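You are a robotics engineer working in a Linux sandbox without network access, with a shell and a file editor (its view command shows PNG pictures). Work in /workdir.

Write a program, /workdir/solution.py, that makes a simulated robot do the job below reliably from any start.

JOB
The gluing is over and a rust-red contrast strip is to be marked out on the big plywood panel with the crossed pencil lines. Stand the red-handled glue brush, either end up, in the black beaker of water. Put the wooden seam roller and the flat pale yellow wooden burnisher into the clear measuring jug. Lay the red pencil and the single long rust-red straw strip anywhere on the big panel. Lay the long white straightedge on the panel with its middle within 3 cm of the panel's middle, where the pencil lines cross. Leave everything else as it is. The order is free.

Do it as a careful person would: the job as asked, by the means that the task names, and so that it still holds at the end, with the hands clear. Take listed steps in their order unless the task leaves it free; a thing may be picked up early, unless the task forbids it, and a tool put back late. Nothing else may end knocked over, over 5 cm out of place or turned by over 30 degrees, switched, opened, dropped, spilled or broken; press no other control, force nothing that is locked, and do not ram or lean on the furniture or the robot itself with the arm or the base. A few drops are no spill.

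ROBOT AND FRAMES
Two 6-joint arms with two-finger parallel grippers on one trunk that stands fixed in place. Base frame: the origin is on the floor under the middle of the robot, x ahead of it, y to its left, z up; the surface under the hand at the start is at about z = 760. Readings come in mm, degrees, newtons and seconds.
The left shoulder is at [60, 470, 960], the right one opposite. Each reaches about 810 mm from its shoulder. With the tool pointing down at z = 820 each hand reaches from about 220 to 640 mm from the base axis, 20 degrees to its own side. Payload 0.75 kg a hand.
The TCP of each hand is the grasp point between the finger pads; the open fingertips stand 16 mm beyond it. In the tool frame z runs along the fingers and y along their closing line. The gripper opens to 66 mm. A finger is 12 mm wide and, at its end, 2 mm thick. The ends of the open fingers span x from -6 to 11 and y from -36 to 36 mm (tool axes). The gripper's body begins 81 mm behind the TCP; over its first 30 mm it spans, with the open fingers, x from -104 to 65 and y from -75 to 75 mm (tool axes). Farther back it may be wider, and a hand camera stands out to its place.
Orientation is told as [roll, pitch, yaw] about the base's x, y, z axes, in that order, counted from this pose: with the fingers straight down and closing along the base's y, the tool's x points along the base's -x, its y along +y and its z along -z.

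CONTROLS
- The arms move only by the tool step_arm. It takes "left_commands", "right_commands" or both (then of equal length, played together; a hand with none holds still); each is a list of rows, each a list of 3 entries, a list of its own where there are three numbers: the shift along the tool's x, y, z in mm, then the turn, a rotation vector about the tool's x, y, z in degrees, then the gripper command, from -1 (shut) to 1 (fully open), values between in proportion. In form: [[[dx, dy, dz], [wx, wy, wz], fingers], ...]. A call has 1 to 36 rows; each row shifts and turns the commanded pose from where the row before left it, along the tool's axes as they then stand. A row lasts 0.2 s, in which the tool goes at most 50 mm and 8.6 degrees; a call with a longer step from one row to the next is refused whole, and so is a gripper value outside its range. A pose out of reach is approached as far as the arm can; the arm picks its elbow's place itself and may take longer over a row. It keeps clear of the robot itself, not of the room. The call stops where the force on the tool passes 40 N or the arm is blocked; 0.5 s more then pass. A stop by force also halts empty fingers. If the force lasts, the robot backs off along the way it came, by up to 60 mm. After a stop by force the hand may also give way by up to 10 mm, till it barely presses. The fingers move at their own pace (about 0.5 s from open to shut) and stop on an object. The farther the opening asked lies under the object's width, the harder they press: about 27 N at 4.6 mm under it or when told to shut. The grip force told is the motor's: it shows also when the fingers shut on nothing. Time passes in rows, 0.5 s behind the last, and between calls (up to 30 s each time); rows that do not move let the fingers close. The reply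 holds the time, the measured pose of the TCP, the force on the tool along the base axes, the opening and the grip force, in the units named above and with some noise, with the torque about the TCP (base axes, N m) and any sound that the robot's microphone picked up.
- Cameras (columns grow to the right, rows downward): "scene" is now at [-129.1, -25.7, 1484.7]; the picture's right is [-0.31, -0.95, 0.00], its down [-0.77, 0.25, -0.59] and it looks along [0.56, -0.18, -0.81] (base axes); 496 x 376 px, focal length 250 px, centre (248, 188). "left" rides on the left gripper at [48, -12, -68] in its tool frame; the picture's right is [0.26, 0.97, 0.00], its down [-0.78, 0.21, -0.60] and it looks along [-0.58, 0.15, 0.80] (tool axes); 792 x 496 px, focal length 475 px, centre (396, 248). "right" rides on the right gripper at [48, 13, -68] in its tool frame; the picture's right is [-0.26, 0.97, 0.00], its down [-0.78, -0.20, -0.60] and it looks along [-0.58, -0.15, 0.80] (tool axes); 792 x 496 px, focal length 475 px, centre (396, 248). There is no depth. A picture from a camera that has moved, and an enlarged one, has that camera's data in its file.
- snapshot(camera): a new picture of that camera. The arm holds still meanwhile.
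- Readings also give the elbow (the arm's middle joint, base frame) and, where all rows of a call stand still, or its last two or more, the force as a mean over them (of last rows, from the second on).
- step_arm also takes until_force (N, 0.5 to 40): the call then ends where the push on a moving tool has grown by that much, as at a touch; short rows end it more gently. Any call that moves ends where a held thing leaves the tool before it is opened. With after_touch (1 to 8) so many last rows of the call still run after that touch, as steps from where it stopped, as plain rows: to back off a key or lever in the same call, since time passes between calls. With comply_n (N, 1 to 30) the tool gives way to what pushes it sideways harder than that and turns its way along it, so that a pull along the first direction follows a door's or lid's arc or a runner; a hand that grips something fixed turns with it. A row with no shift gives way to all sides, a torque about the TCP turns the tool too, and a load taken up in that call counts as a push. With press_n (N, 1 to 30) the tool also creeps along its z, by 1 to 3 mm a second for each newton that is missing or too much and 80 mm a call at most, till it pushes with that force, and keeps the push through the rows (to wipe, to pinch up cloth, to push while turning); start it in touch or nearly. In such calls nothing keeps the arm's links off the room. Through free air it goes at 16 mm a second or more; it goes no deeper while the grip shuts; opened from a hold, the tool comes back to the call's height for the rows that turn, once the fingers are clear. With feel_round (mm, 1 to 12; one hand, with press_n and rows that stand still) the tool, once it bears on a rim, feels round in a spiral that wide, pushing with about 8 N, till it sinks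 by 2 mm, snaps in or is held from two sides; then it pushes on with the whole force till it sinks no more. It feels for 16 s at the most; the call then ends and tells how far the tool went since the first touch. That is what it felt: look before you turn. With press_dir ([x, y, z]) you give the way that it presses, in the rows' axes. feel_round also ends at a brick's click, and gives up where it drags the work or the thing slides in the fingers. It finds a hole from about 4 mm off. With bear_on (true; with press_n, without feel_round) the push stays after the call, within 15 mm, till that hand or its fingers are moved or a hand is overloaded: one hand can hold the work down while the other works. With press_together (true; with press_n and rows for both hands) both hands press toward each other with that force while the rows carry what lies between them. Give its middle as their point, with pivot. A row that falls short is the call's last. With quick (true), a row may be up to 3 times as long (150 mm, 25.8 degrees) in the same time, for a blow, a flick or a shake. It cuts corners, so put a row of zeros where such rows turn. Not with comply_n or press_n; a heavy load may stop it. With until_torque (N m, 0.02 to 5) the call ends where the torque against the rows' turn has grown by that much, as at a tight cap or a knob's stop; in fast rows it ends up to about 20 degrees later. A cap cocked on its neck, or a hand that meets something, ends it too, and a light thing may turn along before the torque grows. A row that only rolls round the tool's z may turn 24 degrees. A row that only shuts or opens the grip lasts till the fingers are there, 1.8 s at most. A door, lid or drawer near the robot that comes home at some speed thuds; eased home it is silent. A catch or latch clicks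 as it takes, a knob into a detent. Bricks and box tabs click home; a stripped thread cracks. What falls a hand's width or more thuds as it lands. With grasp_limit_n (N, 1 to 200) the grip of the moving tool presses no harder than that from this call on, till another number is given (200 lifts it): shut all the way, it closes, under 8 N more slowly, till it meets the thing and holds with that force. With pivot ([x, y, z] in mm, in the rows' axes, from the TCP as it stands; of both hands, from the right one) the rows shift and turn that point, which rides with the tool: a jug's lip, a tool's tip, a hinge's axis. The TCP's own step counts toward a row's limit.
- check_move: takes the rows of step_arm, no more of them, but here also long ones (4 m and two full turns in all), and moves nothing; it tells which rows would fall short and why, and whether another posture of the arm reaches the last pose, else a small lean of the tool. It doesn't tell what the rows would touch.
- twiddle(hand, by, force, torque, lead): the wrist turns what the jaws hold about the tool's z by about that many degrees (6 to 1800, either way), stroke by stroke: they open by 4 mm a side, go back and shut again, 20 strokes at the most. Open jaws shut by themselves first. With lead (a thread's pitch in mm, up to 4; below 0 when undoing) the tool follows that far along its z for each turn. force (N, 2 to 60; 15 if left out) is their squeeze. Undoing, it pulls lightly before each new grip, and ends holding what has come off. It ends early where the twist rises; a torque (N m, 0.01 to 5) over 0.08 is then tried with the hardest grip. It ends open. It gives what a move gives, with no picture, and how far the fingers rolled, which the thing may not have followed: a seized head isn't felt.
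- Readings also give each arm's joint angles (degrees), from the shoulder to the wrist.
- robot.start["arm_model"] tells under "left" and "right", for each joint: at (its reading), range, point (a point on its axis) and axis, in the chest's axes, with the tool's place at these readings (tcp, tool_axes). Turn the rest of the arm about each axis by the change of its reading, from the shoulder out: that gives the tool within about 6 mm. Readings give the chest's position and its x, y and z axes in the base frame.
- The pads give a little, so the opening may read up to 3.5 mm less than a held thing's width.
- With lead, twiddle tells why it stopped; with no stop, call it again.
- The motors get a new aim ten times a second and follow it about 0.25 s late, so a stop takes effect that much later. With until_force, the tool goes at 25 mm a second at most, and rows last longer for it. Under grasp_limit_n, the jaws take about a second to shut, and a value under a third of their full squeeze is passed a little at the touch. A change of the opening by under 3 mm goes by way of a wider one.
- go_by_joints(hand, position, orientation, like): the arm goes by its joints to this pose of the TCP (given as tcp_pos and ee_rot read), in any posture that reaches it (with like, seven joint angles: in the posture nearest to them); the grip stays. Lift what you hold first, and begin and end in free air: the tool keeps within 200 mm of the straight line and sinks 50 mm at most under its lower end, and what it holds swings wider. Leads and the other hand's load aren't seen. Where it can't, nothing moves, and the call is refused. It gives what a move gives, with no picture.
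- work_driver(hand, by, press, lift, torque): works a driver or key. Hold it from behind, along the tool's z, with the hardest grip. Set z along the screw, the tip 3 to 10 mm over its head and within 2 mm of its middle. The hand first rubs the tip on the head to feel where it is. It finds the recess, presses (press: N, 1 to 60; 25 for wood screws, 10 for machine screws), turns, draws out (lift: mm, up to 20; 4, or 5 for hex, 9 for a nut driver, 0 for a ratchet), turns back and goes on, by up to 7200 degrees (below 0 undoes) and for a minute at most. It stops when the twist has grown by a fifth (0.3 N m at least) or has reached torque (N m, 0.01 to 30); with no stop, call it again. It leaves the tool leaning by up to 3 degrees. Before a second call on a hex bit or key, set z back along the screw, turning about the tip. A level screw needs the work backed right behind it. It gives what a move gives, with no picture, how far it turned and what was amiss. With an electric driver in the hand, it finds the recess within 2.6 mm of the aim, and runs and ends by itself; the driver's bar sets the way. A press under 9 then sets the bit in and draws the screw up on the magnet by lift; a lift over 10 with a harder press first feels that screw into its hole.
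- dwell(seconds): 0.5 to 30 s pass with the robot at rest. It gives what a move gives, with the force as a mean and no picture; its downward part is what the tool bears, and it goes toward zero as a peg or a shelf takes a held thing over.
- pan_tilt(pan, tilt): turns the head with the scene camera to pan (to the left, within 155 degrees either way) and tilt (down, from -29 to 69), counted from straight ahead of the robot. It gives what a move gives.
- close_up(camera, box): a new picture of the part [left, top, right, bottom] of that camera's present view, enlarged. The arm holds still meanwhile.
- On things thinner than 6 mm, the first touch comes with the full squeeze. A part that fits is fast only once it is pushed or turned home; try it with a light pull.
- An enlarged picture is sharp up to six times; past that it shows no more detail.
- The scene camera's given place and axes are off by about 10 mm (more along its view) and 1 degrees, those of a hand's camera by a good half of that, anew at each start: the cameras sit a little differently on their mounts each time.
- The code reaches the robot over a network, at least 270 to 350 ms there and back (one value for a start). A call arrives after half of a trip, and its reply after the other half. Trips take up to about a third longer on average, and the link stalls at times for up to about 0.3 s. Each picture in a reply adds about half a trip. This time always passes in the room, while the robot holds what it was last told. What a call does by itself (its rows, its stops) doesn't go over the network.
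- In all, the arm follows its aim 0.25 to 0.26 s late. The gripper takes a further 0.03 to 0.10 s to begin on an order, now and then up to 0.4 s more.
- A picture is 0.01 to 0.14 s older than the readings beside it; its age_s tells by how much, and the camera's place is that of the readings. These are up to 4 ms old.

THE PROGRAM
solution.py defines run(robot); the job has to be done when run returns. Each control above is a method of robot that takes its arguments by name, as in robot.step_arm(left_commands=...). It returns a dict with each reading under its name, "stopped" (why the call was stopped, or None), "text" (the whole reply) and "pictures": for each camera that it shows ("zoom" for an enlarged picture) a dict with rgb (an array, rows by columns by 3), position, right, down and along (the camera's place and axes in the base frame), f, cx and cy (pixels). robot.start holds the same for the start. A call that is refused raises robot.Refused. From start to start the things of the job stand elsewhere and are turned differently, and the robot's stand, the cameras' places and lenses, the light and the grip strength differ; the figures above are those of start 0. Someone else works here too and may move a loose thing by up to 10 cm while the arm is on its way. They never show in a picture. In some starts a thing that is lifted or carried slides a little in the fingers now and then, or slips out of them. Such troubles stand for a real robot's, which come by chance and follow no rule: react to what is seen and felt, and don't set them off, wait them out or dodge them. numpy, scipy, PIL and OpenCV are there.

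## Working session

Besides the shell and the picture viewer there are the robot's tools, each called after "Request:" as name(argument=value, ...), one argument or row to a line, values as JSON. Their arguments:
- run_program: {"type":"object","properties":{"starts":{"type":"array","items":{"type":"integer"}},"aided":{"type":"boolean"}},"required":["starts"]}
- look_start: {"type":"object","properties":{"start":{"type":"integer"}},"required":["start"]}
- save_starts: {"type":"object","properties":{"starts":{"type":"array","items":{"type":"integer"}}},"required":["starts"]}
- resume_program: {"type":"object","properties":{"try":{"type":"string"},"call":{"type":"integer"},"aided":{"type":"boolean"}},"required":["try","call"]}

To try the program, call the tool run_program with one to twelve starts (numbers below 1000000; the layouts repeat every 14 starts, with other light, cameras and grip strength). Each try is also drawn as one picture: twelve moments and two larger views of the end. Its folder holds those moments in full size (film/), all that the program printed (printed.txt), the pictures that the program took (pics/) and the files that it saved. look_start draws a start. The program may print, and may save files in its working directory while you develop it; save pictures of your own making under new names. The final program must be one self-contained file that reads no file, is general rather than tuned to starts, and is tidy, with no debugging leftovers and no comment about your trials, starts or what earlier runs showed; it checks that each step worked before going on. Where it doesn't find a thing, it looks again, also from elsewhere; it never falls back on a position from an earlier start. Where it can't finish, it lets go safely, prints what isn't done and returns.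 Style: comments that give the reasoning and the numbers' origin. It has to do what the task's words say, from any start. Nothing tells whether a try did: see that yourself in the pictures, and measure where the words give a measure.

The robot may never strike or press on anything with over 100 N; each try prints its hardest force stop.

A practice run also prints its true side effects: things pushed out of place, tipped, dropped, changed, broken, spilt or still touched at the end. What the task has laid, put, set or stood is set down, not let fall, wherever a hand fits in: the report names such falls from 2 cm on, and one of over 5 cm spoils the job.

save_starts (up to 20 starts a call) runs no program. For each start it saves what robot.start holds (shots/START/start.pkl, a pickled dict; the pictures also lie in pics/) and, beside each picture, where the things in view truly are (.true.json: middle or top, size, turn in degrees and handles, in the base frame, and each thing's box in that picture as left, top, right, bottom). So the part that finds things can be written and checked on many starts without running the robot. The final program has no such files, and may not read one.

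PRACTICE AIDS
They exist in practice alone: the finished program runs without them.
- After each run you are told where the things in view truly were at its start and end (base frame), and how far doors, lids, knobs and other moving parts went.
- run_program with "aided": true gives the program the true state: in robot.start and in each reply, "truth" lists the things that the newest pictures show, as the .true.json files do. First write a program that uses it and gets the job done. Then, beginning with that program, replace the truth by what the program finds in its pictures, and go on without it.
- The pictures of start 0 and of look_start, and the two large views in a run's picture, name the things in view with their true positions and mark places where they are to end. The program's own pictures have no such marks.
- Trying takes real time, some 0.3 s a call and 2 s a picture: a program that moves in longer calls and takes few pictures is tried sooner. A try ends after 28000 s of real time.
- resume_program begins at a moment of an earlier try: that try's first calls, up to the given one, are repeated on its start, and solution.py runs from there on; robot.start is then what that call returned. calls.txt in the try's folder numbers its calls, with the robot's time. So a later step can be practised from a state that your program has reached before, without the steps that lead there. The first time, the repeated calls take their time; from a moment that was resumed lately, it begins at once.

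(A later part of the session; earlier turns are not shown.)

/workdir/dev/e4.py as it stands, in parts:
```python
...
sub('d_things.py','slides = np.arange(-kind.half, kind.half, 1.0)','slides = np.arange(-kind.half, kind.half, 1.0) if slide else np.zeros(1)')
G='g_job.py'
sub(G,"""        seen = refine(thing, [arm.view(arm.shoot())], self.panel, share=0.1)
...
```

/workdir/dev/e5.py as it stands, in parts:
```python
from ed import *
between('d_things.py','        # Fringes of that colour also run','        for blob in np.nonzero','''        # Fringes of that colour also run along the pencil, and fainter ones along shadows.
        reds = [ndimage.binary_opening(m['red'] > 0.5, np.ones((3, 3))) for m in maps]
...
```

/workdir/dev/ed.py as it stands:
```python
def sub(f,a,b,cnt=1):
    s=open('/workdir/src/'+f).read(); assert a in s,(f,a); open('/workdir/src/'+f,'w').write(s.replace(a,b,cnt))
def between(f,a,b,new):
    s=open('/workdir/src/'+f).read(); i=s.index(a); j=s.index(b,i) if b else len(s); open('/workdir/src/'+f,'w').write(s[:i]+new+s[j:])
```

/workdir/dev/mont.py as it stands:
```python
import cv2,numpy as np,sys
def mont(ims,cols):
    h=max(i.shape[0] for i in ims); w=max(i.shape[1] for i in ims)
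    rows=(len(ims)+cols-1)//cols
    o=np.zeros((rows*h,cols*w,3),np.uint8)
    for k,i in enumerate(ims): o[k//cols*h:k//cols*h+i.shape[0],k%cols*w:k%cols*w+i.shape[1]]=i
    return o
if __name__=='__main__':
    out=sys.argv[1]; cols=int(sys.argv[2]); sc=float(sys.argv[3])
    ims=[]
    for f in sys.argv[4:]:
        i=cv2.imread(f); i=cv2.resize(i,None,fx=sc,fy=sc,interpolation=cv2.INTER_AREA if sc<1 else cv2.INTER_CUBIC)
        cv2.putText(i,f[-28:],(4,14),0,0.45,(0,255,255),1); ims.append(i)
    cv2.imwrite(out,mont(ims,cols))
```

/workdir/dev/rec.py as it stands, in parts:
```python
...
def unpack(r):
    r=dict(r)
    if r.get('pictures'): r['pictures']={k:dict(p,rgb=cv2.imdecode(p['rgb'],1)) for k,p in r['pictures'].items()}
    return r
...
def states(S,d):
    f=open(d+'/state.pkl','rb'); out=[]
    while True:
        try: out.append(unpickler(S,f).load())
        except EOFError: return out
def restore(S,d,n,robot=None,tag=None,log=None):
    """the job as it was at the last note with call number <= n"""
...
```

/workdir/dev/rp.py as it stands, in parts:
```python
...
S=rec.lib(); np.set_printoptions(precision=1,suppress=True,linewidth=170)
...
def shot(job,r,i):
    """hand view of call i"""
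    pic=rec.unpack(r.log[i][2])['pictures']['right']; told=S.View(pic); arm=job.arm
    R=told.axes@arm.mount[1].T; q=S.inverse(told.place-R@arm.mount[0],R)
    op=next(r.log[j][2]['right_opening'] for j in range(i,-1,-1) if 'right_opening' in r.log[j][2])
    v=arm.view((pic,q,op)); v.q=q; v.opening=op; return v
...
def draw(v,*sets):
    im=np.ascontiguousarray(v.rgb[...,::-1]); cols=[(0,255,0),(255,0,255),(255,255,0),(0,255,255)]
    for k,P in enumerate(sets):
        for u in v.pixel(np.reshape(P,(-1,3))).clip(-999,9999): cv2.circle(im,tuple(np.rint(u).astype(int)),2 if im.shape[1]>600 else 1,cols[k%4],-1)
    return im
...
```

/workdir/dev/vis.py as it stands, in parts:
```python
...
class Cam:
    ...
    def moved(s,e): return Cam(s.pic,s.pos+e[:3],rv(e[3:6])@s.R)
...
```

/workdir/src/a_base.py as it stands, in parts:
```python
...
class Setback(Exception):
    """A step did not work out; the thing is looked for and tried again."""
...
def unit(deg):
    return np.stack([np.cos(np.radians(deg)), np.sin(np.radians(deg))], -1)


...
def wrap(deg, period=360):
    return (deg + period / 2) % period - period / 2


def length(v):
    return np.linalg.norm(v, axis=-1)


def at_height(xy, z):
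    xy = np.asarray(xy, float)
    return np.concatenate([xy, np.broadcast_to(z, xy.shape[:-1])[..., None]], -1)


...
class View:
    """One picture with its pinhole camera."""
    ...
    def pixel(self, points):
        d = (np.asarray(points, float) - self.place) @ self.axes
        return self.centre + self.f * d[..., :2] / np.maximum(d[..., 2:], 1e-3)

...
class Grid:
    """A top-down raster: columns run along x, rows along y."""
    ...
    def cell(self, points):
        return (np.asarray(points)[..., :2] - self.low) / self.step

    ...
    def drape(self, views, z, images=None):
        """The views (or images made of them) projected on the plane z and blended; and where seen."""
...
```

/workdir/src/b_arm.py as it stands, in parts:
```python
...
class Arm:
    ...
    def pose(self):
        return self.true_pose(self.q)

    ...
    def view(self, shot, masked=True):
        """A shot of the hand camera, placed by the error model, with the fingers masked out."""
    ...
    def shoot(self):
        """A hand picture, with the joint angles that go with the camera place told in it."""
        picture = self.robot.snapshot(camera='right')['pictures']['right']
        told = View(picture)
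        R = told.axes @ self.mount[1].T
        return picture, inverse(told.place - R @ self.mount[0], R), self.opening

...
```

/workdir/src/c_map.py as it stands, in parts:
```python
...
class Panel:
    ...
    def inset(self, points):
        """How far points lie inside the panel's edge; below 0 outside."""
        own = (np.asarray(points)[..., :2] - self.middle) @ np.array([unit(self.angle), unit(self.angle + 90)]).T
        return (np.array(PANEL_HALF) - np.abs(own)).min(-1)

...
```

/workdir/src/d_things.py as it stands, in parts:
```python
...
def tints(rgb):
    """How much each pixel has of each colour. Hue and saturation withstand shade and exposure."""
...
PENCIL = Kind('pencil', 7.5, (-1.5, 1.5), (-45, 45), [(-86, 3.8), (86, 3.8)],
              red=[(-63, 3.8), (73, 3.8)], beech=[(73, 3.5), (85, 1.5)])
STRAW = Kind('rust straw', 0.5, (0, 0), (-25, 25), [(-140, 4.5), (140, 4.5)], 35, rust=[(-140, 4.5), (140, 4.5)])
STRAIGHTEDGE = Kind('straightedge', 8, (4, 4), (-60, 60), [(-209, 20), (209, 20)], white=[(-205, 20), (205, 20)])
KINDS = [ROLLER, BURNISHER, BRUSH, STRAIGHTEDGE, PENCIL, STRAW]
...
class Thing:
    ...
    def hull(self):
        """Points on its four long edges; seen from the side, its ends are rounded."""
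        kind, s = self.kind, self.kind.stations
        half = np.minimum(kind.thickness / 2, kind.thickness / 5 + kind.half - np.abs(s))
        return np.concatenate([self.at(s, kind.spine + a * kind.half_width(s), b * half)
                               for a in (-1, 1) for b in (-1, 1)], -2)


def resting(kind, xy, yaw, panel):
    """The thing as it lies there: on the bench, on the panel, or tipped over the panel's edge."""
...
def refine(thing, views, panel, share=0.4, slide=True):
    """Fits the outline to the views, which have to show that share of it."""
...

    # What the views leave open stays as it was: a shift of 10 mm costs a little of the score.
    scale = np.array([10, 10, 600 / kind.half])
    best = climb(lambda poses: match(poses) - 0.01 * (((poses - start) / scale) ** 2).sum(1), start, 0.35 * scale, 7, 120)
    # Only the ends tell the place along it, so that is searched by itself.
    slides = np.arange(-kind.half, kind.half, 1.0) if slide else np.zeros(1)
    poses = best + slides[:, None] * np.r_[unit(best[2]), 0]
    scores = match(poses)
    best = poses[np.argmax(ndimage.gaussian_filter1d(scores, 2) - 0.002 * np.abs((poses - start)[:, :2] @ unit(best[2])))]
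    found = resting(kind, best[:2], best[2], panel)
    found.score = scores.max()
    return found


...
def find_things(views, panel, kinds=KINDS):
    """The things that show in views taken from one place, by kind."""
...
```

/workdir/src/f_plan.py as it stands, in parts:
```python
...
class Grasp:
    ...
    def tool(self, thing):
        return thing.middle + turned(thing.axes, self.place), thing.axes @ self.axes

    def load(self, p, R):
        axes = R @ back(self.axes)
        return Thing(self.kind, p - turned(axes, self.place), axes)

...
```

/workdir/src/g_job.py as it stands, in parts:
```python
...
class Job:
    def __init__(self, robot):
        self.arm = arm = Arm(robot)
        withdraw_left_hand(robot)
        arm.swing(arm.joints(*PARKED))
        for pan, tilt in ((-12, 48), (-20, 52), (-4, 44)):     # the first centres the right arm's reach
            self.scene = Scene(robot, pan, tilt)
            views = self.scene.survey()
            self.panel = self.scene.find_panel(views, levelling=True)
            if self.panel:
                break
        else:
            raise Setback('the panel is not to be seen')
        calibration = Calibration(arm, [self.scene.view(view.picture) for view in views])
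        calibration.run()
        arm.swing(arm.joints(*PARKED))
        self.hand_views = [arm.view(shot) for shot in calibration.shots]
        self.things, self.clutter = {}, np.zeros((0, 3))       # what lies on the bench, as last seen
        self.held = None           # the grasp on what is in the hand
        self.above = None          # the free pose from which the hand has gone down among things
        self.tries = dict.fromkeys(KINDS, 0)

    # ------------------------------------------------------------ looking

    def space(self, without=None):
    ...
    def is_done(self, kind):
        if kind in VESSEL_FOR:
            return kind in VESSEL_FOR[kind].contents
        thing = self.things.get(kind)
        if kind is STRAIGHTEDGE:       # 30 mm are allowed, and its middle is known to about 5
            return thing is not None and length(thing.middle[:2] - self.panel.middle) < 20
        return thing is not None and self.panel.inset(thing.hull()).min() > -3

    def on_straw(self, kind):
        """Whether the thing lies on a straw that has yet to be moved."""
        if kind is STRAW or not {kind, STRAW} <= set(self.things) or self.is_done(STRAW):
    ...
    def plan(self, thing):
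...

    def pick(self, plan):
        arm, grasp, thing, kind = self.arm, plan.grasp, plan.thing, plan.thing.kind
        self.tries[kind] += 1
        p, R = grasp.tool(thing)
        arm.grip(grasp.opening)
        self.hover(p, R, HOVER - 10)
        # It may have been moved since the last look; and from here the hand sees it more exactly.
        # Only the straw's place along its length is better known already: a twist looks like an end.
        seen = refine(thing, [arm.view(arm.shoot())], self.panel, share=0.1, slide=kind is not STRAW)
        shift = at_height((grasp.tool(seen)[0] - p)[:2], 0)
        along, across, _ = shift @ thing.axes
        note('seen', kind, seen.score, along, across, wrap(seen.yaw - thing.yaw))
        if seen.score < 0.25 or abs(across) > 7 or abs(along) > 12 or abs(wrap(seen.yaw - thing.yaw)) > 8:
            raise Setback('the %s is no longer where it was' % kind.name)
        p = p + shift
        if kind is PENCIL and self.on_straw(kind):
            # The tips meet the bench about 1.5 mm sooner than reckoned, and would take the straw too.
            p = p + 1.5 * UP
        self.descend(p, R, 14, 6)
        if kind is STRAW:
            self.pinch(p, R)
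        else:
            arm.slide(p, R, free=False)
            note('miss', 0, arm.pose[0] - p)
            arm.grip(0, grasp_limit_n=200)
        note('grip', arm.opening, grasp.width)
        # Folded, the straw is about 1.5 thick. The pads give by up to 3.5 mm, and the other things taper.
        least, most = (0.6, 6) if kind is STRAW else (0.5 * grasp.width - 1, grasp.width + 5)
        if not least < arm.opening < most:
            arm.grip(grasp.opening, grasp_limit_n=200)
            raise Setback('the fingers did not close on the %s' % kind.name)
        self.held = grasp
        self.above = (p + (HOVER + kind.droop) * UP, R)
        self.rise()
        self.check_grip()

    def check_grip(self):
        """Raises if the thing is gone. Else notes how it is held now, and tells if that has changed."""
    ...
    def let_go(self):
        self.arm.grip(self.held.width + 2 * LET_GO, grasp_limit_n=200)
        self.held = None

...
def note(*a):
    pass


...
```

```bash
cd /workdir; for s in 75 76 77; do echo == $s; grep -v -E " (hover|miss|touch|vessel|direct|ideal|things) " runs/019_start$s/notes.txt | cut -c1-110 | awk '{printf "%s | ", $0} /SETBACK/{print ""}'; echo; done | cut -c1-1500
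```

```text
== 75
39 straw 1 [[426 -529 760] -2.1 -205] | 39 plan roller 9.7 [-0.03 -0.17 -0.09 0.00 -20 10.5 142] | 43 seen roller 0.82 0.52 0.15 -2.5 | 47 grip 21 22 | 50 held [-0.48 0.74 -0.51 -0.35] [0.24 0.22] | 50 slid 1.4 21 | 54 held [-3.5 0.94 0.62 -1.6] [0.36 0.32] | 54 slid 4.9 21 | 66 straw 1 [[426 -529 760] -2.2 -205] | 66 plan roller 10.3 [-59 28 -0.19 0.46 23 84 -8.4 -23 -0.35 0.00] | 70 seen roller 0.75 -4.1 0.46 -1.3 | 74 grip 21 22 | 77 held [-0.26 -0.05 -0.07 -0.34] [0.08 0.08] | 77 slid 0.82 21 | 82 held [3.5 -0.39 -0.87 -2.5] [0.21 0.15] | 82 slid 6.7 21 | 82 SETBACK the seam roller slid in the fingers | 
85 held [0.13 -0.06 -0.03 -0.07] [0.22 0.21] | 85 slid 0.18 21 | 85 replan 10.5 [-19.8 -0.03 0.58 0.45 9.6 83 4.3 6.2 5.4 0.00] | 91 held [0.72 -0.22 -0.15 -0.10] [0.20 0.19] | 91 slid 0.79 21 | 103 standing roller 0.47 [-1.7 3.5 833] | 109 straw 1 [[426 -529 760] -2.2 -205] | 109 plan burnishe 9.0 [-0.29 -0.27 0.38 0.00 -31 8.9 114] | 113 seen burnishe 0.94 1.8 -0.47 0.18 | 117 grip 23 24 | 120 held [0.49 -1.4 -0.76 -0.80] [0.35 0.31] | 120 slid 2.6 23 | 124 held [-0.66 -1.0 0.00 0.67] [0.34 0.31] | 124 slid 2.0 23 | 136 straw 1 [[426 -529 760] -2.2 -205] | 136 plan burnishe 9.0 [-0.05 0.07 -0.92 0.00 -24 13.4 -31] | 140 seen burnishe 0.76 2.4 3.3 2.6 | 144 grip 23 24 | 147 held [-2.7 -0.70 -0.38 -2.8] [0.27 0.23] | 147 slid 5.2 23 | 151 held [-4.9 -0.22 -0.25 -0.73] [0.14 0.10] | 151 slid 5.1 23 | 163 straw 1 [[426 -529 760] -2.2 -205] | 163 plan burnishe 9.0 [-0.03 0.04 0.66 0.00 -24 5.2 23] | 167 seen burnishe 0.70 14.1 -0.21 -2.1 | 167 SETBACK the burnisher is no longer where it was | 
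175 straw 1 [[426 -529 760] -2.1 -205] | 175 plan burnishe 9.0 [0.00 0.01 0.39 0.00 -23 5.6 22] | 179 seen burnishe 0.71 14.1 -0.22 -2.1 | 179 SETBACK the burnisher is no longer where it was | 
187 straw 1 [[426 -529 760] -2.2 -205] | 187 plan burnishe 9.0 [0.00 0.01 0.48 0.00 -22 6.4 23] | 191 seen burnishe 0.61 13.2 -0.16 -1.9 | 191 SETBACK the burnisher is no longer where it was | 
199 straw 1 [[426 -529 760] -2.2 -205] | 199 plan burnishe 9.0 [-0.03 0.01 0.47 0.00 -22 3.7 21] | 203 seen burnishe 0.59 11.1 -0.06 -1.9 | 207 grip 24 24 | 210 held [-0.69 -0.16 -0.07 0.26] [0.18 0.17] | 210 slid 0.86 24 | 214 held [-0.30 -0.11 0.02 0.05] [0.33 0.33] | 214 slid 0.35 24 | 226 straw 1 [[426 -529 760] -2.2 -205] | 226 plan burnishe 10.0 [-62 27 -0.90 0.38 6.0 -63 70 -3.1 33 9.4] | 230 seen burnishe 0.94 2.6 1.6 -0.48 | 234 grip 21 22 | 237 held [-0.03 -0.03 0.00 0.01] [0.08 0.08] | 237 slid 0.06 21 | 243 held [0.11 0.12 -0.17 -0.27] [0.11 0.10] | 243 slid 0.81 21 | 256 standing burnishe 0.19 [13.1 -12.7 833] | 262 straw 1 [[426 -529 760] -2.2 -205] | 262 plan brush 10.0 [-19.2 -0.00 -0.33 0.11 19.6 89 17.5 -6.4 0.85 0.00] | 266 seen brush 0.98 -0.45 -0.24 -0.37 | 270 grip 13.8 12.1 | 273 held [-1.7 -0.64 0.13 -0.49] [0.22 0.19] | 273 slid 2.1 13.8 | 278 held [-0.53 -1.4 -0.40 -1.00] [0.21 0.18] | 278 slid 2.7 13.8 | 290 standing brush 0.28 [-0.17 27 845] | 296 straw 1 [[426 -529 760] -2.1 -205] | 296 plan straight 10.1 [-34 3.9 -0.34 9.8 0.26 0.16 0.16] | 300 seen straight 0.82 1.5 -0.08 -0.14 | 304 grip 41 40 | 319 straw 1 [[426 -529 760] -2.1 -205] | 319 plan straight 13.2 [-0.14 2.1 0.71 -0.44 -0.65 1.5 0.05] | 323 seen straight 0.84 -0.01 -0.22 0.13 | 327 grip 40 40 | 342 straw 1 [[426 -529 760] -2.1 -205] | 342 plan pencil 14.0 [0.01 0.02 -0.13 0.00 -47 -112 14.8] | 346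 seen pencil 0.94 0.28 0.31 0.31 | 350 grip 6.0 7.6 | 365 straw 1 [[427 -529 760] -1.9 -
== 76
39 straw 1 [[441 -582 760] 176 -204] | 39 plan roller 9.2 [-0.01 -0.31 -0.26 0.00 3.9 2.1 144] | 43 seen roller 0.79 1.8 0.19 -2.1 | 47 grip 21 22 | 50 held [0.03 -0.04 0.02 -0.00] [0.26 0.26] | 50 slid 0.05 21 | 54 held [-2.6 -0.37 -0.58 -2.7] [0.35 0.28] | 54 slid 5.1 21 | 66 straw 1 [[441 -582 760] 176 -204] | 66 plan roller 10.2 [-61 29 -0.40 0.27 18.0 115 -6.9 -15.7 -8.7 0.00] | 70 seen roller 0.72 -0.43 0.77 -0.72 | 74 grip 21 22 | 75 stop stopped in row 6 (right hand): the held thing left the tool; the commanded pose is now the measured on | 79 SETBACK the seam roller slipped out | 
87 straw 1 [[441 -582 760] 176 -204] | 87 plan roller 10.1 [-61 38 -0.01 0.22 18.5 79 -11.4 -16.2 -2.3 0.00] | 91 seen roller 0.71 -0.33 0.95 -0.52 | 95 grip 21 22 | 98 held [-0.00 -0.00 0.00 -0.00] [0.02 0.02] | 98 slid 0.00 21 | 103 held [2.8 -2.1 -1.3 -1.8] [0.18 0.13] | 103 slid 4.0 21 | 115 standing roller 0.39 [1.4 3.7 832] | 121 straw 1 [[441 -582 760] 176 -204] | 121 plan burnishe 8.8 [50 26 0.01 -0.31 7.9 76 43 1.3 31 12.8] | 125 seen burnishe 0.88 0.52 0.52 0.26 | 129 grip 25 25 | 132 held [0.15 -0.05 0.02 0.00] [0.07 0.06] | 132 slid 0.16 25 | 137 held [0.05 -0.09 0.00 0.04] [0.26 0.26] | 137 slid 0.17 25 | 149 standing burnishe 0.23 [-33 24 844] | 155 straw 1 [[442 -582 760] 176 -204] | 155 plan brush 10.0 [-63 0.01 0.70 0.66 19.7 105 12.6 -7.8 -5.4 0.00] | 159 seen brush 0.96 1.1 0.37 0.05 | 163 grip 9.8 9.1 | 166 held [-3.4 0.14 -0.01 -0.78] [0.36 0.31] | 166 slid 4.0 9.8 | 171 held [-1.2 0.07 -0.21 0.06] [0.24 0.23] | 171 slid 1.2 9.4 | 183 standing brush 0.30 [-6.9 25 845] | 189 straw 1 [[441 -582 760] 176 -204] | 189 plan straight 9.9 [3.6 -14.9 0.98 -3.6 0.34 0.58 0.21] | 193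 seen straight 0.86 2.5 0.26 -0.02 | 197 grip 40 40 | 200 stop stopped in row 3 (right hand): the held thing left the tool; the commanded pose is now the measured o | 200 SETBACK stopped in row 3 (right hand): the held thing left the tool; the commanded pose is now the measure | 
201 SETBACK the straightedge slipped out | 
210 straw 1 [[441 -582 760] 176 -204] | 210 plan pencil 14.0 [0.60 0.08 0.09 0.00 -51 -103 19.8] | 214 seen pencil 0.92 0.65 -0.24 1.1 | 218 grip 5.8 7.6 | 233 straw 1 [[441 -582 760] -2.3 -204] | 233 plan straw 14.0 [0.03 -0.02 -0.32 0.00 -40 -46 6.7] | 237 seen straw 0.91 -0.40 -0.78 0.10 | 244 pinch 5 6.7 | 245 pinch 9 1.4 | 245 grip 1.4 9.0 | 260 straw 1 [[503 -297 769] 5.2 29] | 
== 77
39 straw 1 [[447 -486 760] 175 -205] | 39 plan roller 9.1 [-0.00 -8.9 -0.31 0.00 -44 -14.7 -62] | 43 seen roller 0.77 4.6 -0.35 -2.0 | 47 grip 21 22 | 50 held [-0.64 0.04 0.09 -0.45] [0.22 0.21] | 50 slid 0.96 21 | 54 held [-3.4 -0.31 0.28 -0.36] [0.16 0.12] | 54 slid 3.6 21 | 66 straw 1 [[447 -486 760] 174 -205] | 66 plan roller 10.7 [-61 26 -1.0 0.66 14.0 91 -14.9 -11.1 -10.9 0.47] | 70 seen roller 0.54 -1.9 -0.56 0.64 | 74 grip 21 22 | 75 SETBACK the seam roller slipped out | 
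76 stop stopped in row 1 (right hand): the held thing left the tool; the commanded pose is now the measured on | 76 SETBACK stopped in row 1 (right hand): the held thing left the tool; the commanded pose is now the measured | 
84 straw 1 [[447 -486 760] 175 -205] | 84 plan roller 10.4 [-61 26 -1.0 0.65 13.8 93 -16.0 -11.0 -11.3 0.38] | 88 seen roller 0.55 -1.1 -0.46 0.63 | 92 grip 21 22 | 95 held [-0.50 -0.68 0.39 1.5] [0.26 0.20] | 95 slid 4.3 21 | 101 held [0.84 -2.5 -1.1 -2.3] [0.24 0.18] | 101 slid 3.4 21 | 113 standing roller 0.60 [-1.2 5.4 830] | 119 straw 1 [[447 -486 760] 174 -205] | 119 plan burnishe 11.3 [-61 30 -0.82 0.58 6.0 -59 80 3.4 33 11.9] | 123 seen burnishe 0.88 -0.32 -0.27 0.47 | 127 grip 21 22 | 130 held [0.71 -1.2 0.53 -0.67] [0.50 0.46] | 130 slid 1.7 21 | 135 held [0.85 -0.11 -0.28 -0.98] [0.23 0.21] | 135 slid 2.5 21 | 148 standing burnishe 0.23 [15.8 -15.4 833] | 154 straw 1 [[447 -486 760] 175 -205] | 154 plan brush 10.0 [-19.2 -0.00 -0.33 0.11 19.6 89 17.5 -6.4 0.85 0.00] | 158 seen brush 0.84 1.3 -0.23 -0.52 | 162 grip 13.1 12.1 | 165 held [2.9 0.90 0.56 -0.49] [0.33 0.30] | 165 slid 3.5 13.1 | 171 held [2.1 0.17 -0.50 -0.03] [0.33 0.31] | 171 slid 2.2 13.1 | 183 standing brush 0.33 [-5.0 28 846] | 189 straw 1 [[447 -486 760] 174 -205] | 189 plan straight 1.3 [21 -32 0.54 -7.2 0.25 -3.7 1.3] | 189 plan pencil 14.0 [0.12 0.89 -0.06 0.00 -76 -85 10.3] | 193 seen pencil 0.93 0.13 0.44 -0.15 | 197 grip 5.5 7.6 | 212 straw 1 [[446 -488 760] 177 -205] | 212 plan straight 7.7 [51 -15.9 0.09 -8.5 1.7 -4.7 5.0] | 216 seen straight 0.79 0.17 -0.17 0.02 | 220 grip 40 40 | 221 stop stopped in row 6 (right hand): the held thing left the tool; the commanded pose is now the measured o
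232 straw 1 [[446 -488 760] 177 -205] | 232 plan straight 3.6 [29 -29 0.47 -6.2 0.04 -0.03 4.4] | 232 plan straw 10.1 [0.00 0.85 1.0 0.00 -47 -46 3.5] | 236 seen straw 0.92 3.7 0.66 -0.22 | 244 pinch 5 19.7 | 245 pinch 9 13.7 | 246 pinch 15 1.5 | 246 grip 1.5 9.0 | 261 straw 1 [[511 -212 769] 175 4.9] | 261 plan straight 3.5 [28 -29 0.43 -6.3 1.7 0.73 0.99] | 265 seen straight 0.79 30 -0.33 0.03 | 265 SETBACK the straightedge is no longer where it was | 
273 straw 1 [[511 -212 769] 175 5.3] | 273 plan straight 3.7 [28 -29 0.18 -6.2 -2.5 0.70 0.25] | 277 seen straight 0.79 29 -0.14 0.03 | 277 SETBACK the straightedge is no longer where it was | 
285 straw 1 [[511 -212 769] 176 5.3] | 285 plan straight 3.6 [28 -29 0.78 -6.2 -0.49 -4.2 -0.02] | 289 seen straight 0.77 14.6 -0.28 0.01 | 289 SETBACK the straightedge is no longer where it was | 
297 straw 1 [[511 -212 769] 175 5.3] | 297 plan straight 7.9 [26 -26 0.56 -4.5 0.67 -0.39 0.01] | 301 seen straight 0.83 0.10 -0.30 0.01 | 305 grip 40 40 | 320 straw 1 [[511 -212 769] 176 5.3] | 
```

View /workdir/runs/019_start70/film.png

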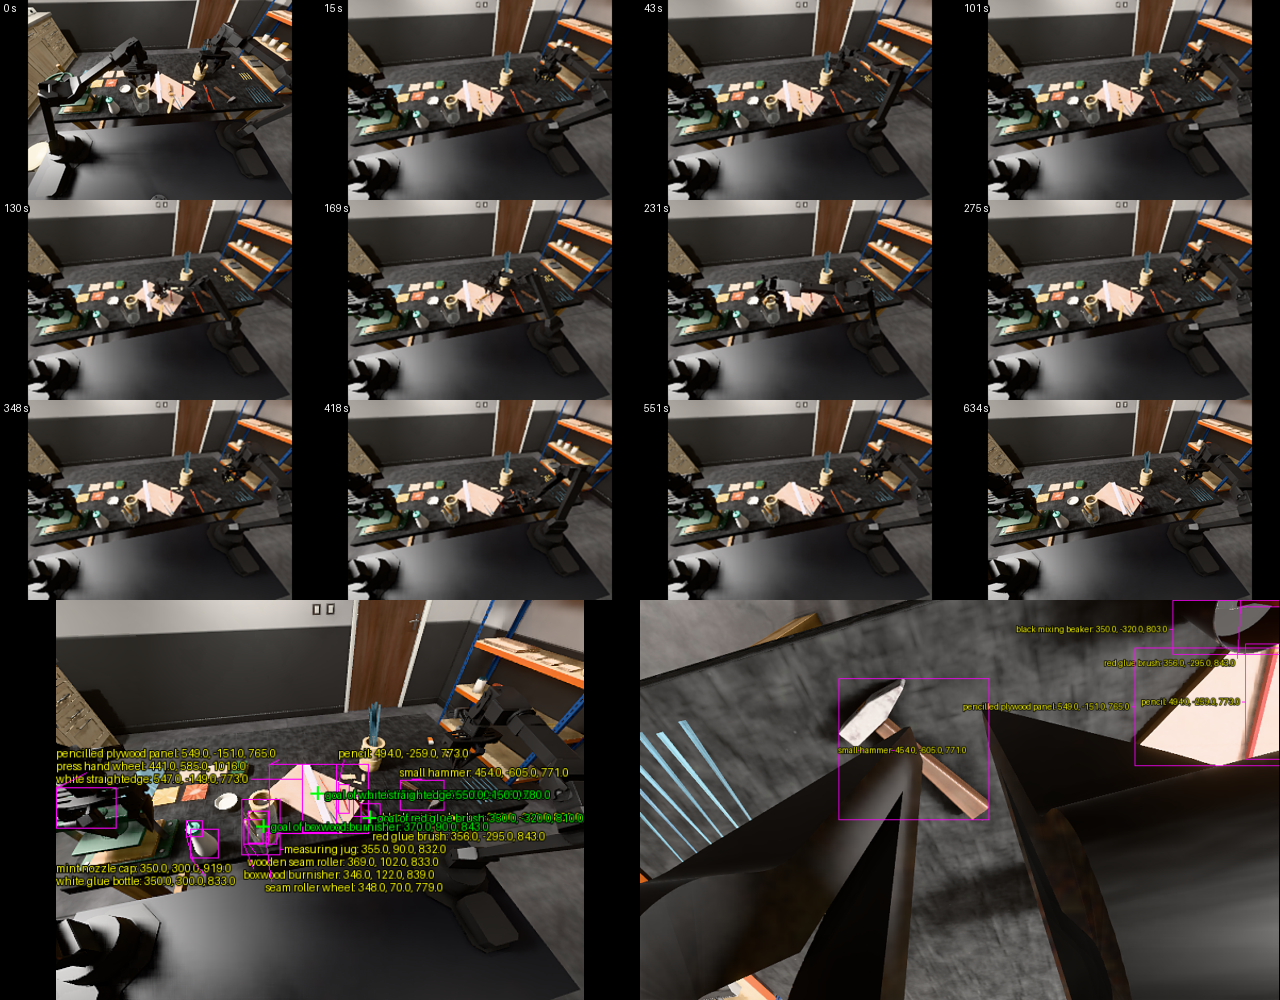

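```bash
cd /workdir/dev && cat > t1.py <<'E'
from rp import *
ims=[]
d='/workdir/runs/019_start77'; L=rec.load(d); K=S.STRAIGHTEDGE
for n,_,st in [s for s in rec.states(S,d) if s[1]=='things']:
    t=st['job']['things'].get(K); print(n,t and (t.middle,round(t.yaw,1),round(t.score,2)))
def top(d,L,n,K,lo,hi,step):
    job=rec.restore(S,d,n,tag='things',log=L)
    views=[job.scene.view(rec.unpack(L[i][2])['pictures']['zoom']) for i in range(n-5,n+1)]
    t=job.things[K]; g=S.Grid(lo,hi,step); rgb=g.drape(views,t.middle[2]+K.flank[1])[0]; m=S.tints(rgb)[next(iter(K.probes))]; rgb=rgb.astype(np.uint8)[...,::-1].copy()
    for P in t.hull()[::3]: cv2.circle(rgb,tuple(np.rint(g.cell(P)).astype(int)),1,(0,160,0),-1)
    return np.vstack([rgb[::-1],np.dstack([m*255]*3).astype(np.uint8)[::-1]])
for n in (189,212,261): ims.append(top(d,L,n,K,(250,-90),(830,50),1.0))
d='/workdir/runs/019_start75'; L=rec.load(d); K=S.BURNISHER
for n,_,st in [s for s in rec.states(S,d) if s[1]=='things']:
    t=st['job']['things'].get(K); print(n,t and (t.middle,round(t.yaw,1),round(t.score,2)))
for n in (136,163,226): ims.append(top(d,L,n,K,(400,-290),(650,-110),.8))
cv2.imwrite('/workdir/view/a.png',mont(ims,3))
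E
python t1.py; grep -E "^(136|163|199|226) (direct|ideal)" ../runs/019_start75/notes.txt
```

```text
39 (array([538.9, -19.6, 773. ]), np.float64(179.4), np.float64(0.79))
66 (array([538.9, -19.6, 773. ]), np.float64(179.4), np.float64(0.79))
84 (array([538.9, -19.6, 773. ]), np.float64(179.4), np.float64(0.79))
119 (array([538.9, -19.6, 773. ]), np.float64(179.4), np.float64(0.79))
154 (array([593.5, -20.2, 773. ]), np.float64(179.3), np.float64(0.74))
189 (array([593.4, -20.1, 773. ]), np.float64(179.3), np.float64(0.74))
212 (array([538.9, -19.5, 773. ]), np.float64(179.4), np.float64(0.76))
232 (array([590.8, -25.3, 773. ]), np.float64(179.0), np.float64(0.77))
261 (array([590.9, -25.3, 773. ]), np.float64(179.0), np.float64(0.78))
273 (array([590.8, -25.3, 773. ]), np.float64(179.0), np.float64(0.78))
285 (array([590.9, -25.3, 773. ]), np.float64(179.0), np.float64(0.77))
297 (array([536.4, -24.4, 773. ]), np.float64(179.0), np.float64(0.79))
320 (array([ 550.9, -159.9,  773. ]), np.float64(178.6), np.float64(0.89))
39 (array([ 320.7, -156. ,  764.5]), np.float64(-147.6), np.float64(0.9))
66 (array([ 320.8, -155.9,  764.5]), np.float64(-147.6), np.float64(0.9))
109 (array([ 320.7, -156. ,  764.5]), np.float64(-147.6), np.float64(0.9))
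136 (array([ 495.9, -186.6,  773.5]), np.float64(145.8), np.float64(0.66))
163 (array([ 505.3, -189.2,  773.5]), np.float64(-64.2), np.float64(0.64))
175 (array([ 505.3, -189.2,  773.5]), np.float64(-64.2), np.float64(0.64))
187 (array([ 505.2, -189.1,  773.5]), np.float64(-64.3), np.float64(0.64))
199 (array([ 505.3, -188.9,  773.5]), np.float64(-64.4), np.float64(0.64))
226 (array([ 497.2, -186.5,  773.5]), np.float64(-42.4), np.float64(0.64))
262 None
296 None
319 None
342 None
365 None
391 None
136 direct burnishe 4.7 [44 35 0.16 -0.54 14.2 27 -15.4 3.9 -23 1.6]
136 ideal 10.0 [-62 27 -0.90 0.38 6.0 -63 70 -3.1 33 9.4] turning 14.4
163 direct burnishe 5.3 [43 32 0.29 -0.47 14.5 25 -14.8 4.6 -21 2.6]
163 ideal 10.0 [-62 27 -0.90 0.38 6.0 -63 70 -3.1 33 9.4] turning 14.5
199 direct burnishe 5.3 [43 32 0.28 -0.44 14.6 25 -14.9 4.6 -21 2.7]
199 ideal 10.0 [-62 27 -0.90 0.38 6.0 -63 70 -3.1 33 9.4] turning 14.5
226 direct burnishe 10.0 [-62 27 -0.90 0.38 6.0 -63 70 -3.1 33 9.4]
```

View /workdir/view/a.png

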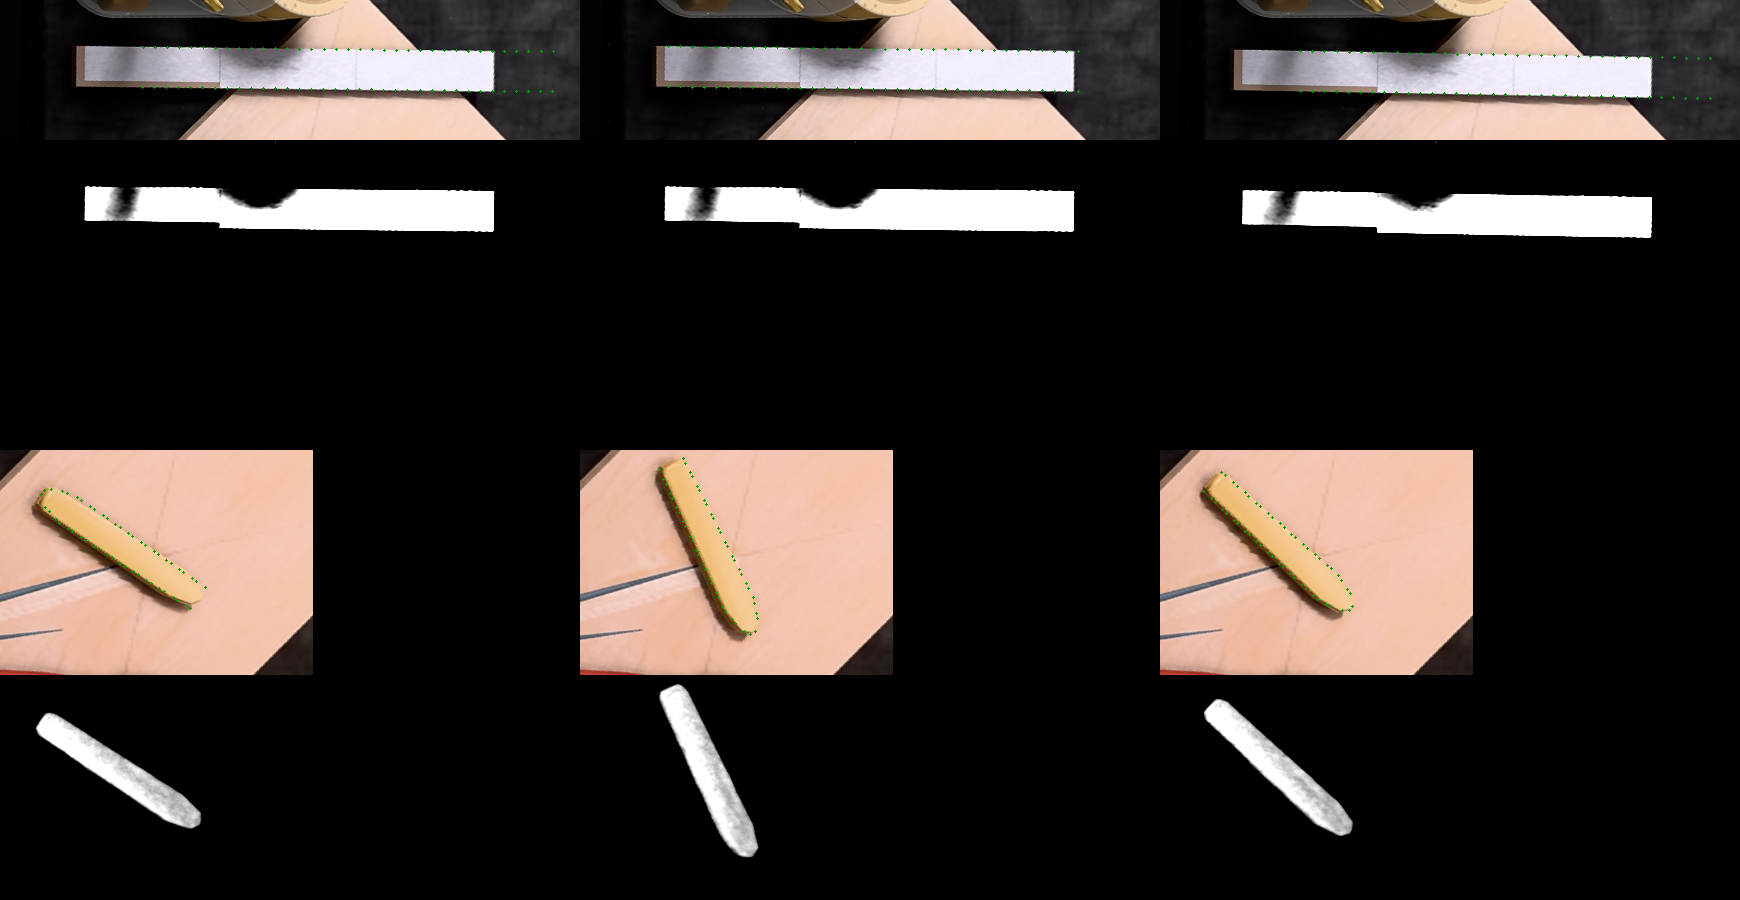

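```bash
cd /workdir/dev && cat > t1.py <<'E'
from rp import *
ims=[]
d='/workdir/runs/019_start75'; L=rec.load(d); K=S.BURNISHER
class R: log=L
for n in (167,203):
    job=rec.restore(S,d,n,tag='seen',log=L); v=shot(job,R,n); t=job.things[K]; s=S.refine(t,[v],job.panel,share=.1)
    ims+=[draw(v,t.hull()[::2],s.hull()[::2]),(np.dstack([S.tints(v.rgb)['yellow']]*3)*255).astype(np.uint8)]
    u=v.pixel(t.at(np.array([0,20,40,60.]))).astype(int); print([v.rgb[b,a] for a,b in u if 0<=b<496])
cv2.imwrite('/workdir/view/a.png',cv2.resize(mont(ims,4),None,fx=.55,fy=.55,interpolation=cv2.INTER_AREA))
E
python t1.py; cd ..; for d in runs/019*; do grep -h " seen " $d/notes.txt; done | awk '{printf "%s %s %s %s; ", substr($3,1,5),$4,$5,$6}'
```

```text
[array([243, 209, 161], dtype=uint8), array([246, 213, 161], dtype=uint8)]
[array([228, 198, 151], dtype=uint8), array([232, 199, 150], dtype=uint8)]
rolle 0.73 3.5 0.39; rolle 0.54 -4.3 3.5; burni 0.93 1.8 0.31; brush 0.88 0.58 0.55; strai 0.93 0.17 0.95; penci 0.97 0.39 -0.28; straw 0.98 4.5 0.66; rolle 0.72 4.0 0.32; rolle 0.62 0.25 -0.55; burni 0.93 0.31 0.58; brush 0.85 -2.2 1.6; strai 0.82 0.26 -0.80; penci 0.92 -0.66 -0.07; straw 0.96 1.5 0.65; strai 0.96 -0.11 0.67; strai 0.90 0.16 -0.46; burni 0.93 1.0 1.1; rolle 0.85 0.69 0.52; rolle 0.67 -6.9 -0.40; brush 0.84 -3.8 -0.18; strai 0.86 -3.6 -0.69; penci 0.82 11.9 -0.12; straw 0.88 0.12 1.4; rolle 0.69 3.3 1.2; rolle 0.70 -0.66 -0.51; burni 0.69 0.05 -1.0; brush 0.85 -3.8 -0.36; strai 0.92 -2.4 0.97; strai 0.85 0.38 -1.2; penci 0.87 -2.7 0.38; straw 0.84 3.1 0.92; rolle 0.83 1.3 -0.77; rolle 0.80 -1.5 1.5; burni 0.94 1.3 -0.72; brush 0.99 -0.40 -1.4; strai 0.83 -2.2 0.59; straw 0.98 -1.4 -0.19; penci 0.97 0.07 -0.15; rolle 0.82 0.52 0.15; rolle 0.75 -4.1 0.46; burni 0.94 1.8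 -0.47; burni 0.76 2.4 3.3; burni 0.70 14.1 -0.21; burni 0.71 14.1 -0.22; burni 0.61 13.2 -0.16; burni 0.59 11.1 -0.06; burni 0.94 2.6 1.6; brush 0.98 -0.45 -0.24; strai 0.82 1.5 -0.08; strai 0.84 -0.01 -0.22; penci 0.94 0.28 0.31; straw 0.91 -0.70 -1.0; rolle 0.79 1.8 0.19; rolle 0.72 -0.43 0.77; rolle 0.71 -0.33 0.95; burni 0.88 0.52 0.52; brush 0.96 1.1 0.37; strai 0.86 2.5 0.26; penci 0.92 0.65 -0.24; straw 0.91 -0.40 -0.78; rolle 0.77 4.6 -0.35; rolle 0.54 -1.9 -0.56; rolle 0.55 -1.1 -0.46; burni 0.88 -0.32 -0.27; brush 0.84 1.3 -0.23; penci 0.93 0.13 0.44; strai 0.79 0.17 -0.17; straw 0.92 3.7 0.66; strai 0.79 30 -0.33; strai 0.79 29 -0.14; strai 0.77 14.6 -0.28; strai 0.83 0.10 -0.30; 
```

View /workdir/view/a.png

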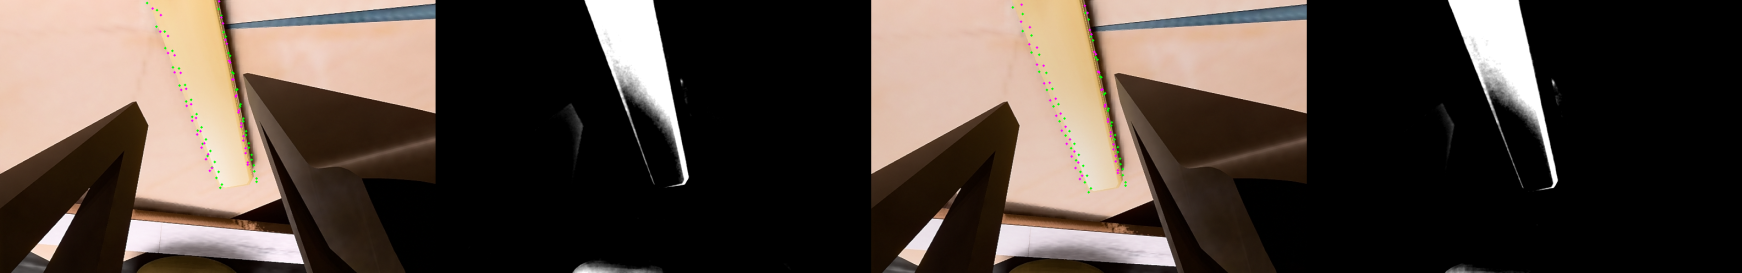

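```bash
cd /workdir/dev && cat > e6.py <<'E'
from ed import *
sub('d_things.py',"    best = poses[np.argmax(ndimage.gaussian_filter1d(scores, 2) - 0.002 * np.abs((poses - start)[:, :2] @ unit(best[2])))]\n",
"""    moved = np.abs((poses - start)[:, :2] @ unit(best[2])) / kind.half
    best = poses[np.argmax(ndimage.gaussian_filter1d(scores, 2) - 0.1 * moved)]
""")
G='g_job.py'
sub(G,"""        self.tries = dict.fromkeys(KINDS, 0)
""","""        self.tries = dict.fromkeys(KINDS, 0)
        self.doubted = None        # the last thing that the hand camera did not see where the head had
        self.fallen = set()        # what has slipped out is set down anew, wherever it has landed
""")
between(G,"        # It may have been moved since the last look;","        if kind is PENCIL and self.on_straw","""        p = p + self.correction(thing, grasp)
""")
sub(G,"    def pick(self, plan):",'''    def correction(self, thing, grasp):
        """From just above, the hand sees more exactly where the thing is, and if it has been moved."""
        # The straw is not searched along its length, as a twist in it looks like an end.
        seen = refine(thing, [self.arm.view(self.arm.shoot())], self.panel, share=0.1, slide=thing.kind is not STRAW)
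        along, across, _ = (grasp.tool(seen)[0] - grasp.tool(thing)[0]) @ thing.axes
        note('seen', thing.kind, seen.score, along, across, wrap(seen.yaw - thing.yaw))
        in_line = seen.score > 0.25 and abs(across) < 7 and abs(wrap(seen.yaw - thing.yaw)) < 8
        if not (in_line and abs(along) < 12):
            # Glare can mislead this camera; the head is believed if it finds the same place again.
            doubted, self.doubted = self.doubted, thing
            if not (doubted and doubted.kind is thing.kind and length(doubted.middle - thing.middle) < 3):
                raise Setback('the %s is not where it was seen' % thing.kind.name)
            along, across = 0, across * in_line
        self.doubted = None
        # The hand sees one end at most, so it has little say along the thing.
        return at_height(thing.axes[:2, :2] @ [np.clip(along, -3, 3), across], 0)

    def pick(self, plan):''')
sub(G,"""        thing = self.things.get(kind)
        if kind is STRAIGHTEDGE:       # 30 mm are allowed, and its middle is known to about 5
            return thing is not None and length(thing.middle[:2] - self.panel.middle) < 20
        return thing is not None and self.panel.inset(thing.hull()).min() > -3
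""","""        thing = self.things.get(kind)
        if thing is None or kind in self.fallen:
            return False
        if kind is STRAIGHTEDGE:       # 30 mm are allowed, and its middle is known to about 5
            return length(thing.middle[:2] - self.panel.middle) < 20
        return self.panel.inset(thing.hull()).min() > -3
""")
sub(G,"""            self.held = None
            raise Setback('the %s slipped out'""","""            self.held = None
            self.fallen.add(before.kind)
            raise Setback('the %s slipped out'""")
sub(G,"""        note('miss', 0, arm.pose[0] - p)
        self.let_go()
        self.things[kind] = plan.goal
""","""        note('miss', 0, arm.pose[0] - p)
        if arm.opening < 0.6:
            self.check_grip()
        self.let_go()
        self.fallen.discard(kind)
        self.things[kind] = plan.goal
""")
E
python e6.py; cat > t1.py <<'E'
from rp import *
import glob
for d in sorted(glob.glob('/workdir/runs/019_*')):
    L=rec.load(d); out=[]; last={}
    for n in [s[0] for s in rec.states(S,d) if s[1]=='things']:
        job=rec.restore(S,d,n,tag='things',log=L)
        views=[job.scene.view(rec.unpack(L[i][2])['pictures']['zoom']) for i in range(n-5,n+1)]
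        for K in (S.BURNISHER,S.STRAIGHTEDGE):
            t=job.things.get(K)
            if t is None or (K in last and S.length(last[K]-t.middle)<2): continue
            last[K]=t.middle
            if K is S.BURNISHER:
                a,b=(S.refine(S.resting(K,t.middle[:2],t.yaw+f,job.panel),views,job.panel) for f in (0,180)); out.append('b%.2f/%.2f'%(a.score,b.score))
            else:
                a=S.find_things(views,job.panel,[K])[K]; out.append('s(%.0f,%.0f)->(%.0f,%.0f)'%(*(t.middle[:2]-job.panel.middle),*(a.middle[:2]-job.panel.middle)))
    print(d[-2:],*out,flush=True)
E
python t1.py
```

```text
70 b0.90/0.80 s(56,99)->(55,99) s(1,1)->(1,1)
71 b0.70/0.66 s(15,130)->(-25,129) s(-25,129)->(-25,129) s(0,3)->(0,3) s(26,3)->(-0,3) s(-27,2)->(-27,2) s(-3,4)->(-3,4)
72 b0.90/0.78 s(-115,51)->(-115,51) s(3,0)->(3,0)
73 b0.87/0.79 s(31,129)->(-23,130) s(-23,130)->(-23,130) s(31,129)->(-23,130) s(-52,3)->(-52,3) s(1,4)->(1,4)
74 b0.93/0.81 s(-26,129)->(-26,129) s(28,130)->(-26,129) s(-26,129)->(-26,129) s(28,130)->(-26,129) s(-26,129)->(-26,129) s(3,1)->(3,1)
75 b0.90/0.78 s(-47,138)->(-80,138) b0.66/0.65 b0.64/0.62 s(-44,138)->(-80,138) b0.64/0.62 s(-36,-1)->(-36,-1) s(-4,3)->(-4,3)
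76 b0.89/0.77 s(13,130)->(13,130) s(4,14)->(4,14)
77 b0.81/0.77 s(-13,139)->(-13,139) s(42,138)->(-13,139) s(-13,139)->(-13,139) s(39,133)->(-15,134) s(-15,134)->(-15,134) s(-1,-1)->(-1,-1)
```

```bash
cd /workdir/dev && cat > ends.py <<'E'
"""python ends.py runglob: the last head close-ups of each try (panel, jug)"""
import sys,glob,cv2,json,numpy as np
from mont import mont
ims=[]
for d in sorted(sum((glob.glob('/workdir/runs/'+a) for a in sys.argv[1:]),[])):
    import rec; S=globals().get('S') or rec.lib()
    Z=sorted(glob.glob(d+'/pics/*_zoom.png'),key=lambda f:int(f.split('/')[-1].split('_')[0]))[-6:]
    V=[S.View(dict(json.load(open(f[:-4]+'.json')),rgb=cv2.imread(f))) for f in Z]
    g=S.Grid((270,-520),(860,200),1.5); im=g.drape(V,S.PANEL)[0].astype(np.uint8)[::-1].copy()
    cv2.putText(im,d.split('start')[-1],(4,470),0,.7,(0,255,255),2); ims.append(im)
cv2.imwrite('/workdir/view/a.png',mont(ims,min(len(ims),4 if len(ims)<=8 else 5)))
E
python ends.py '019_*'
```

```text
(no output)
```

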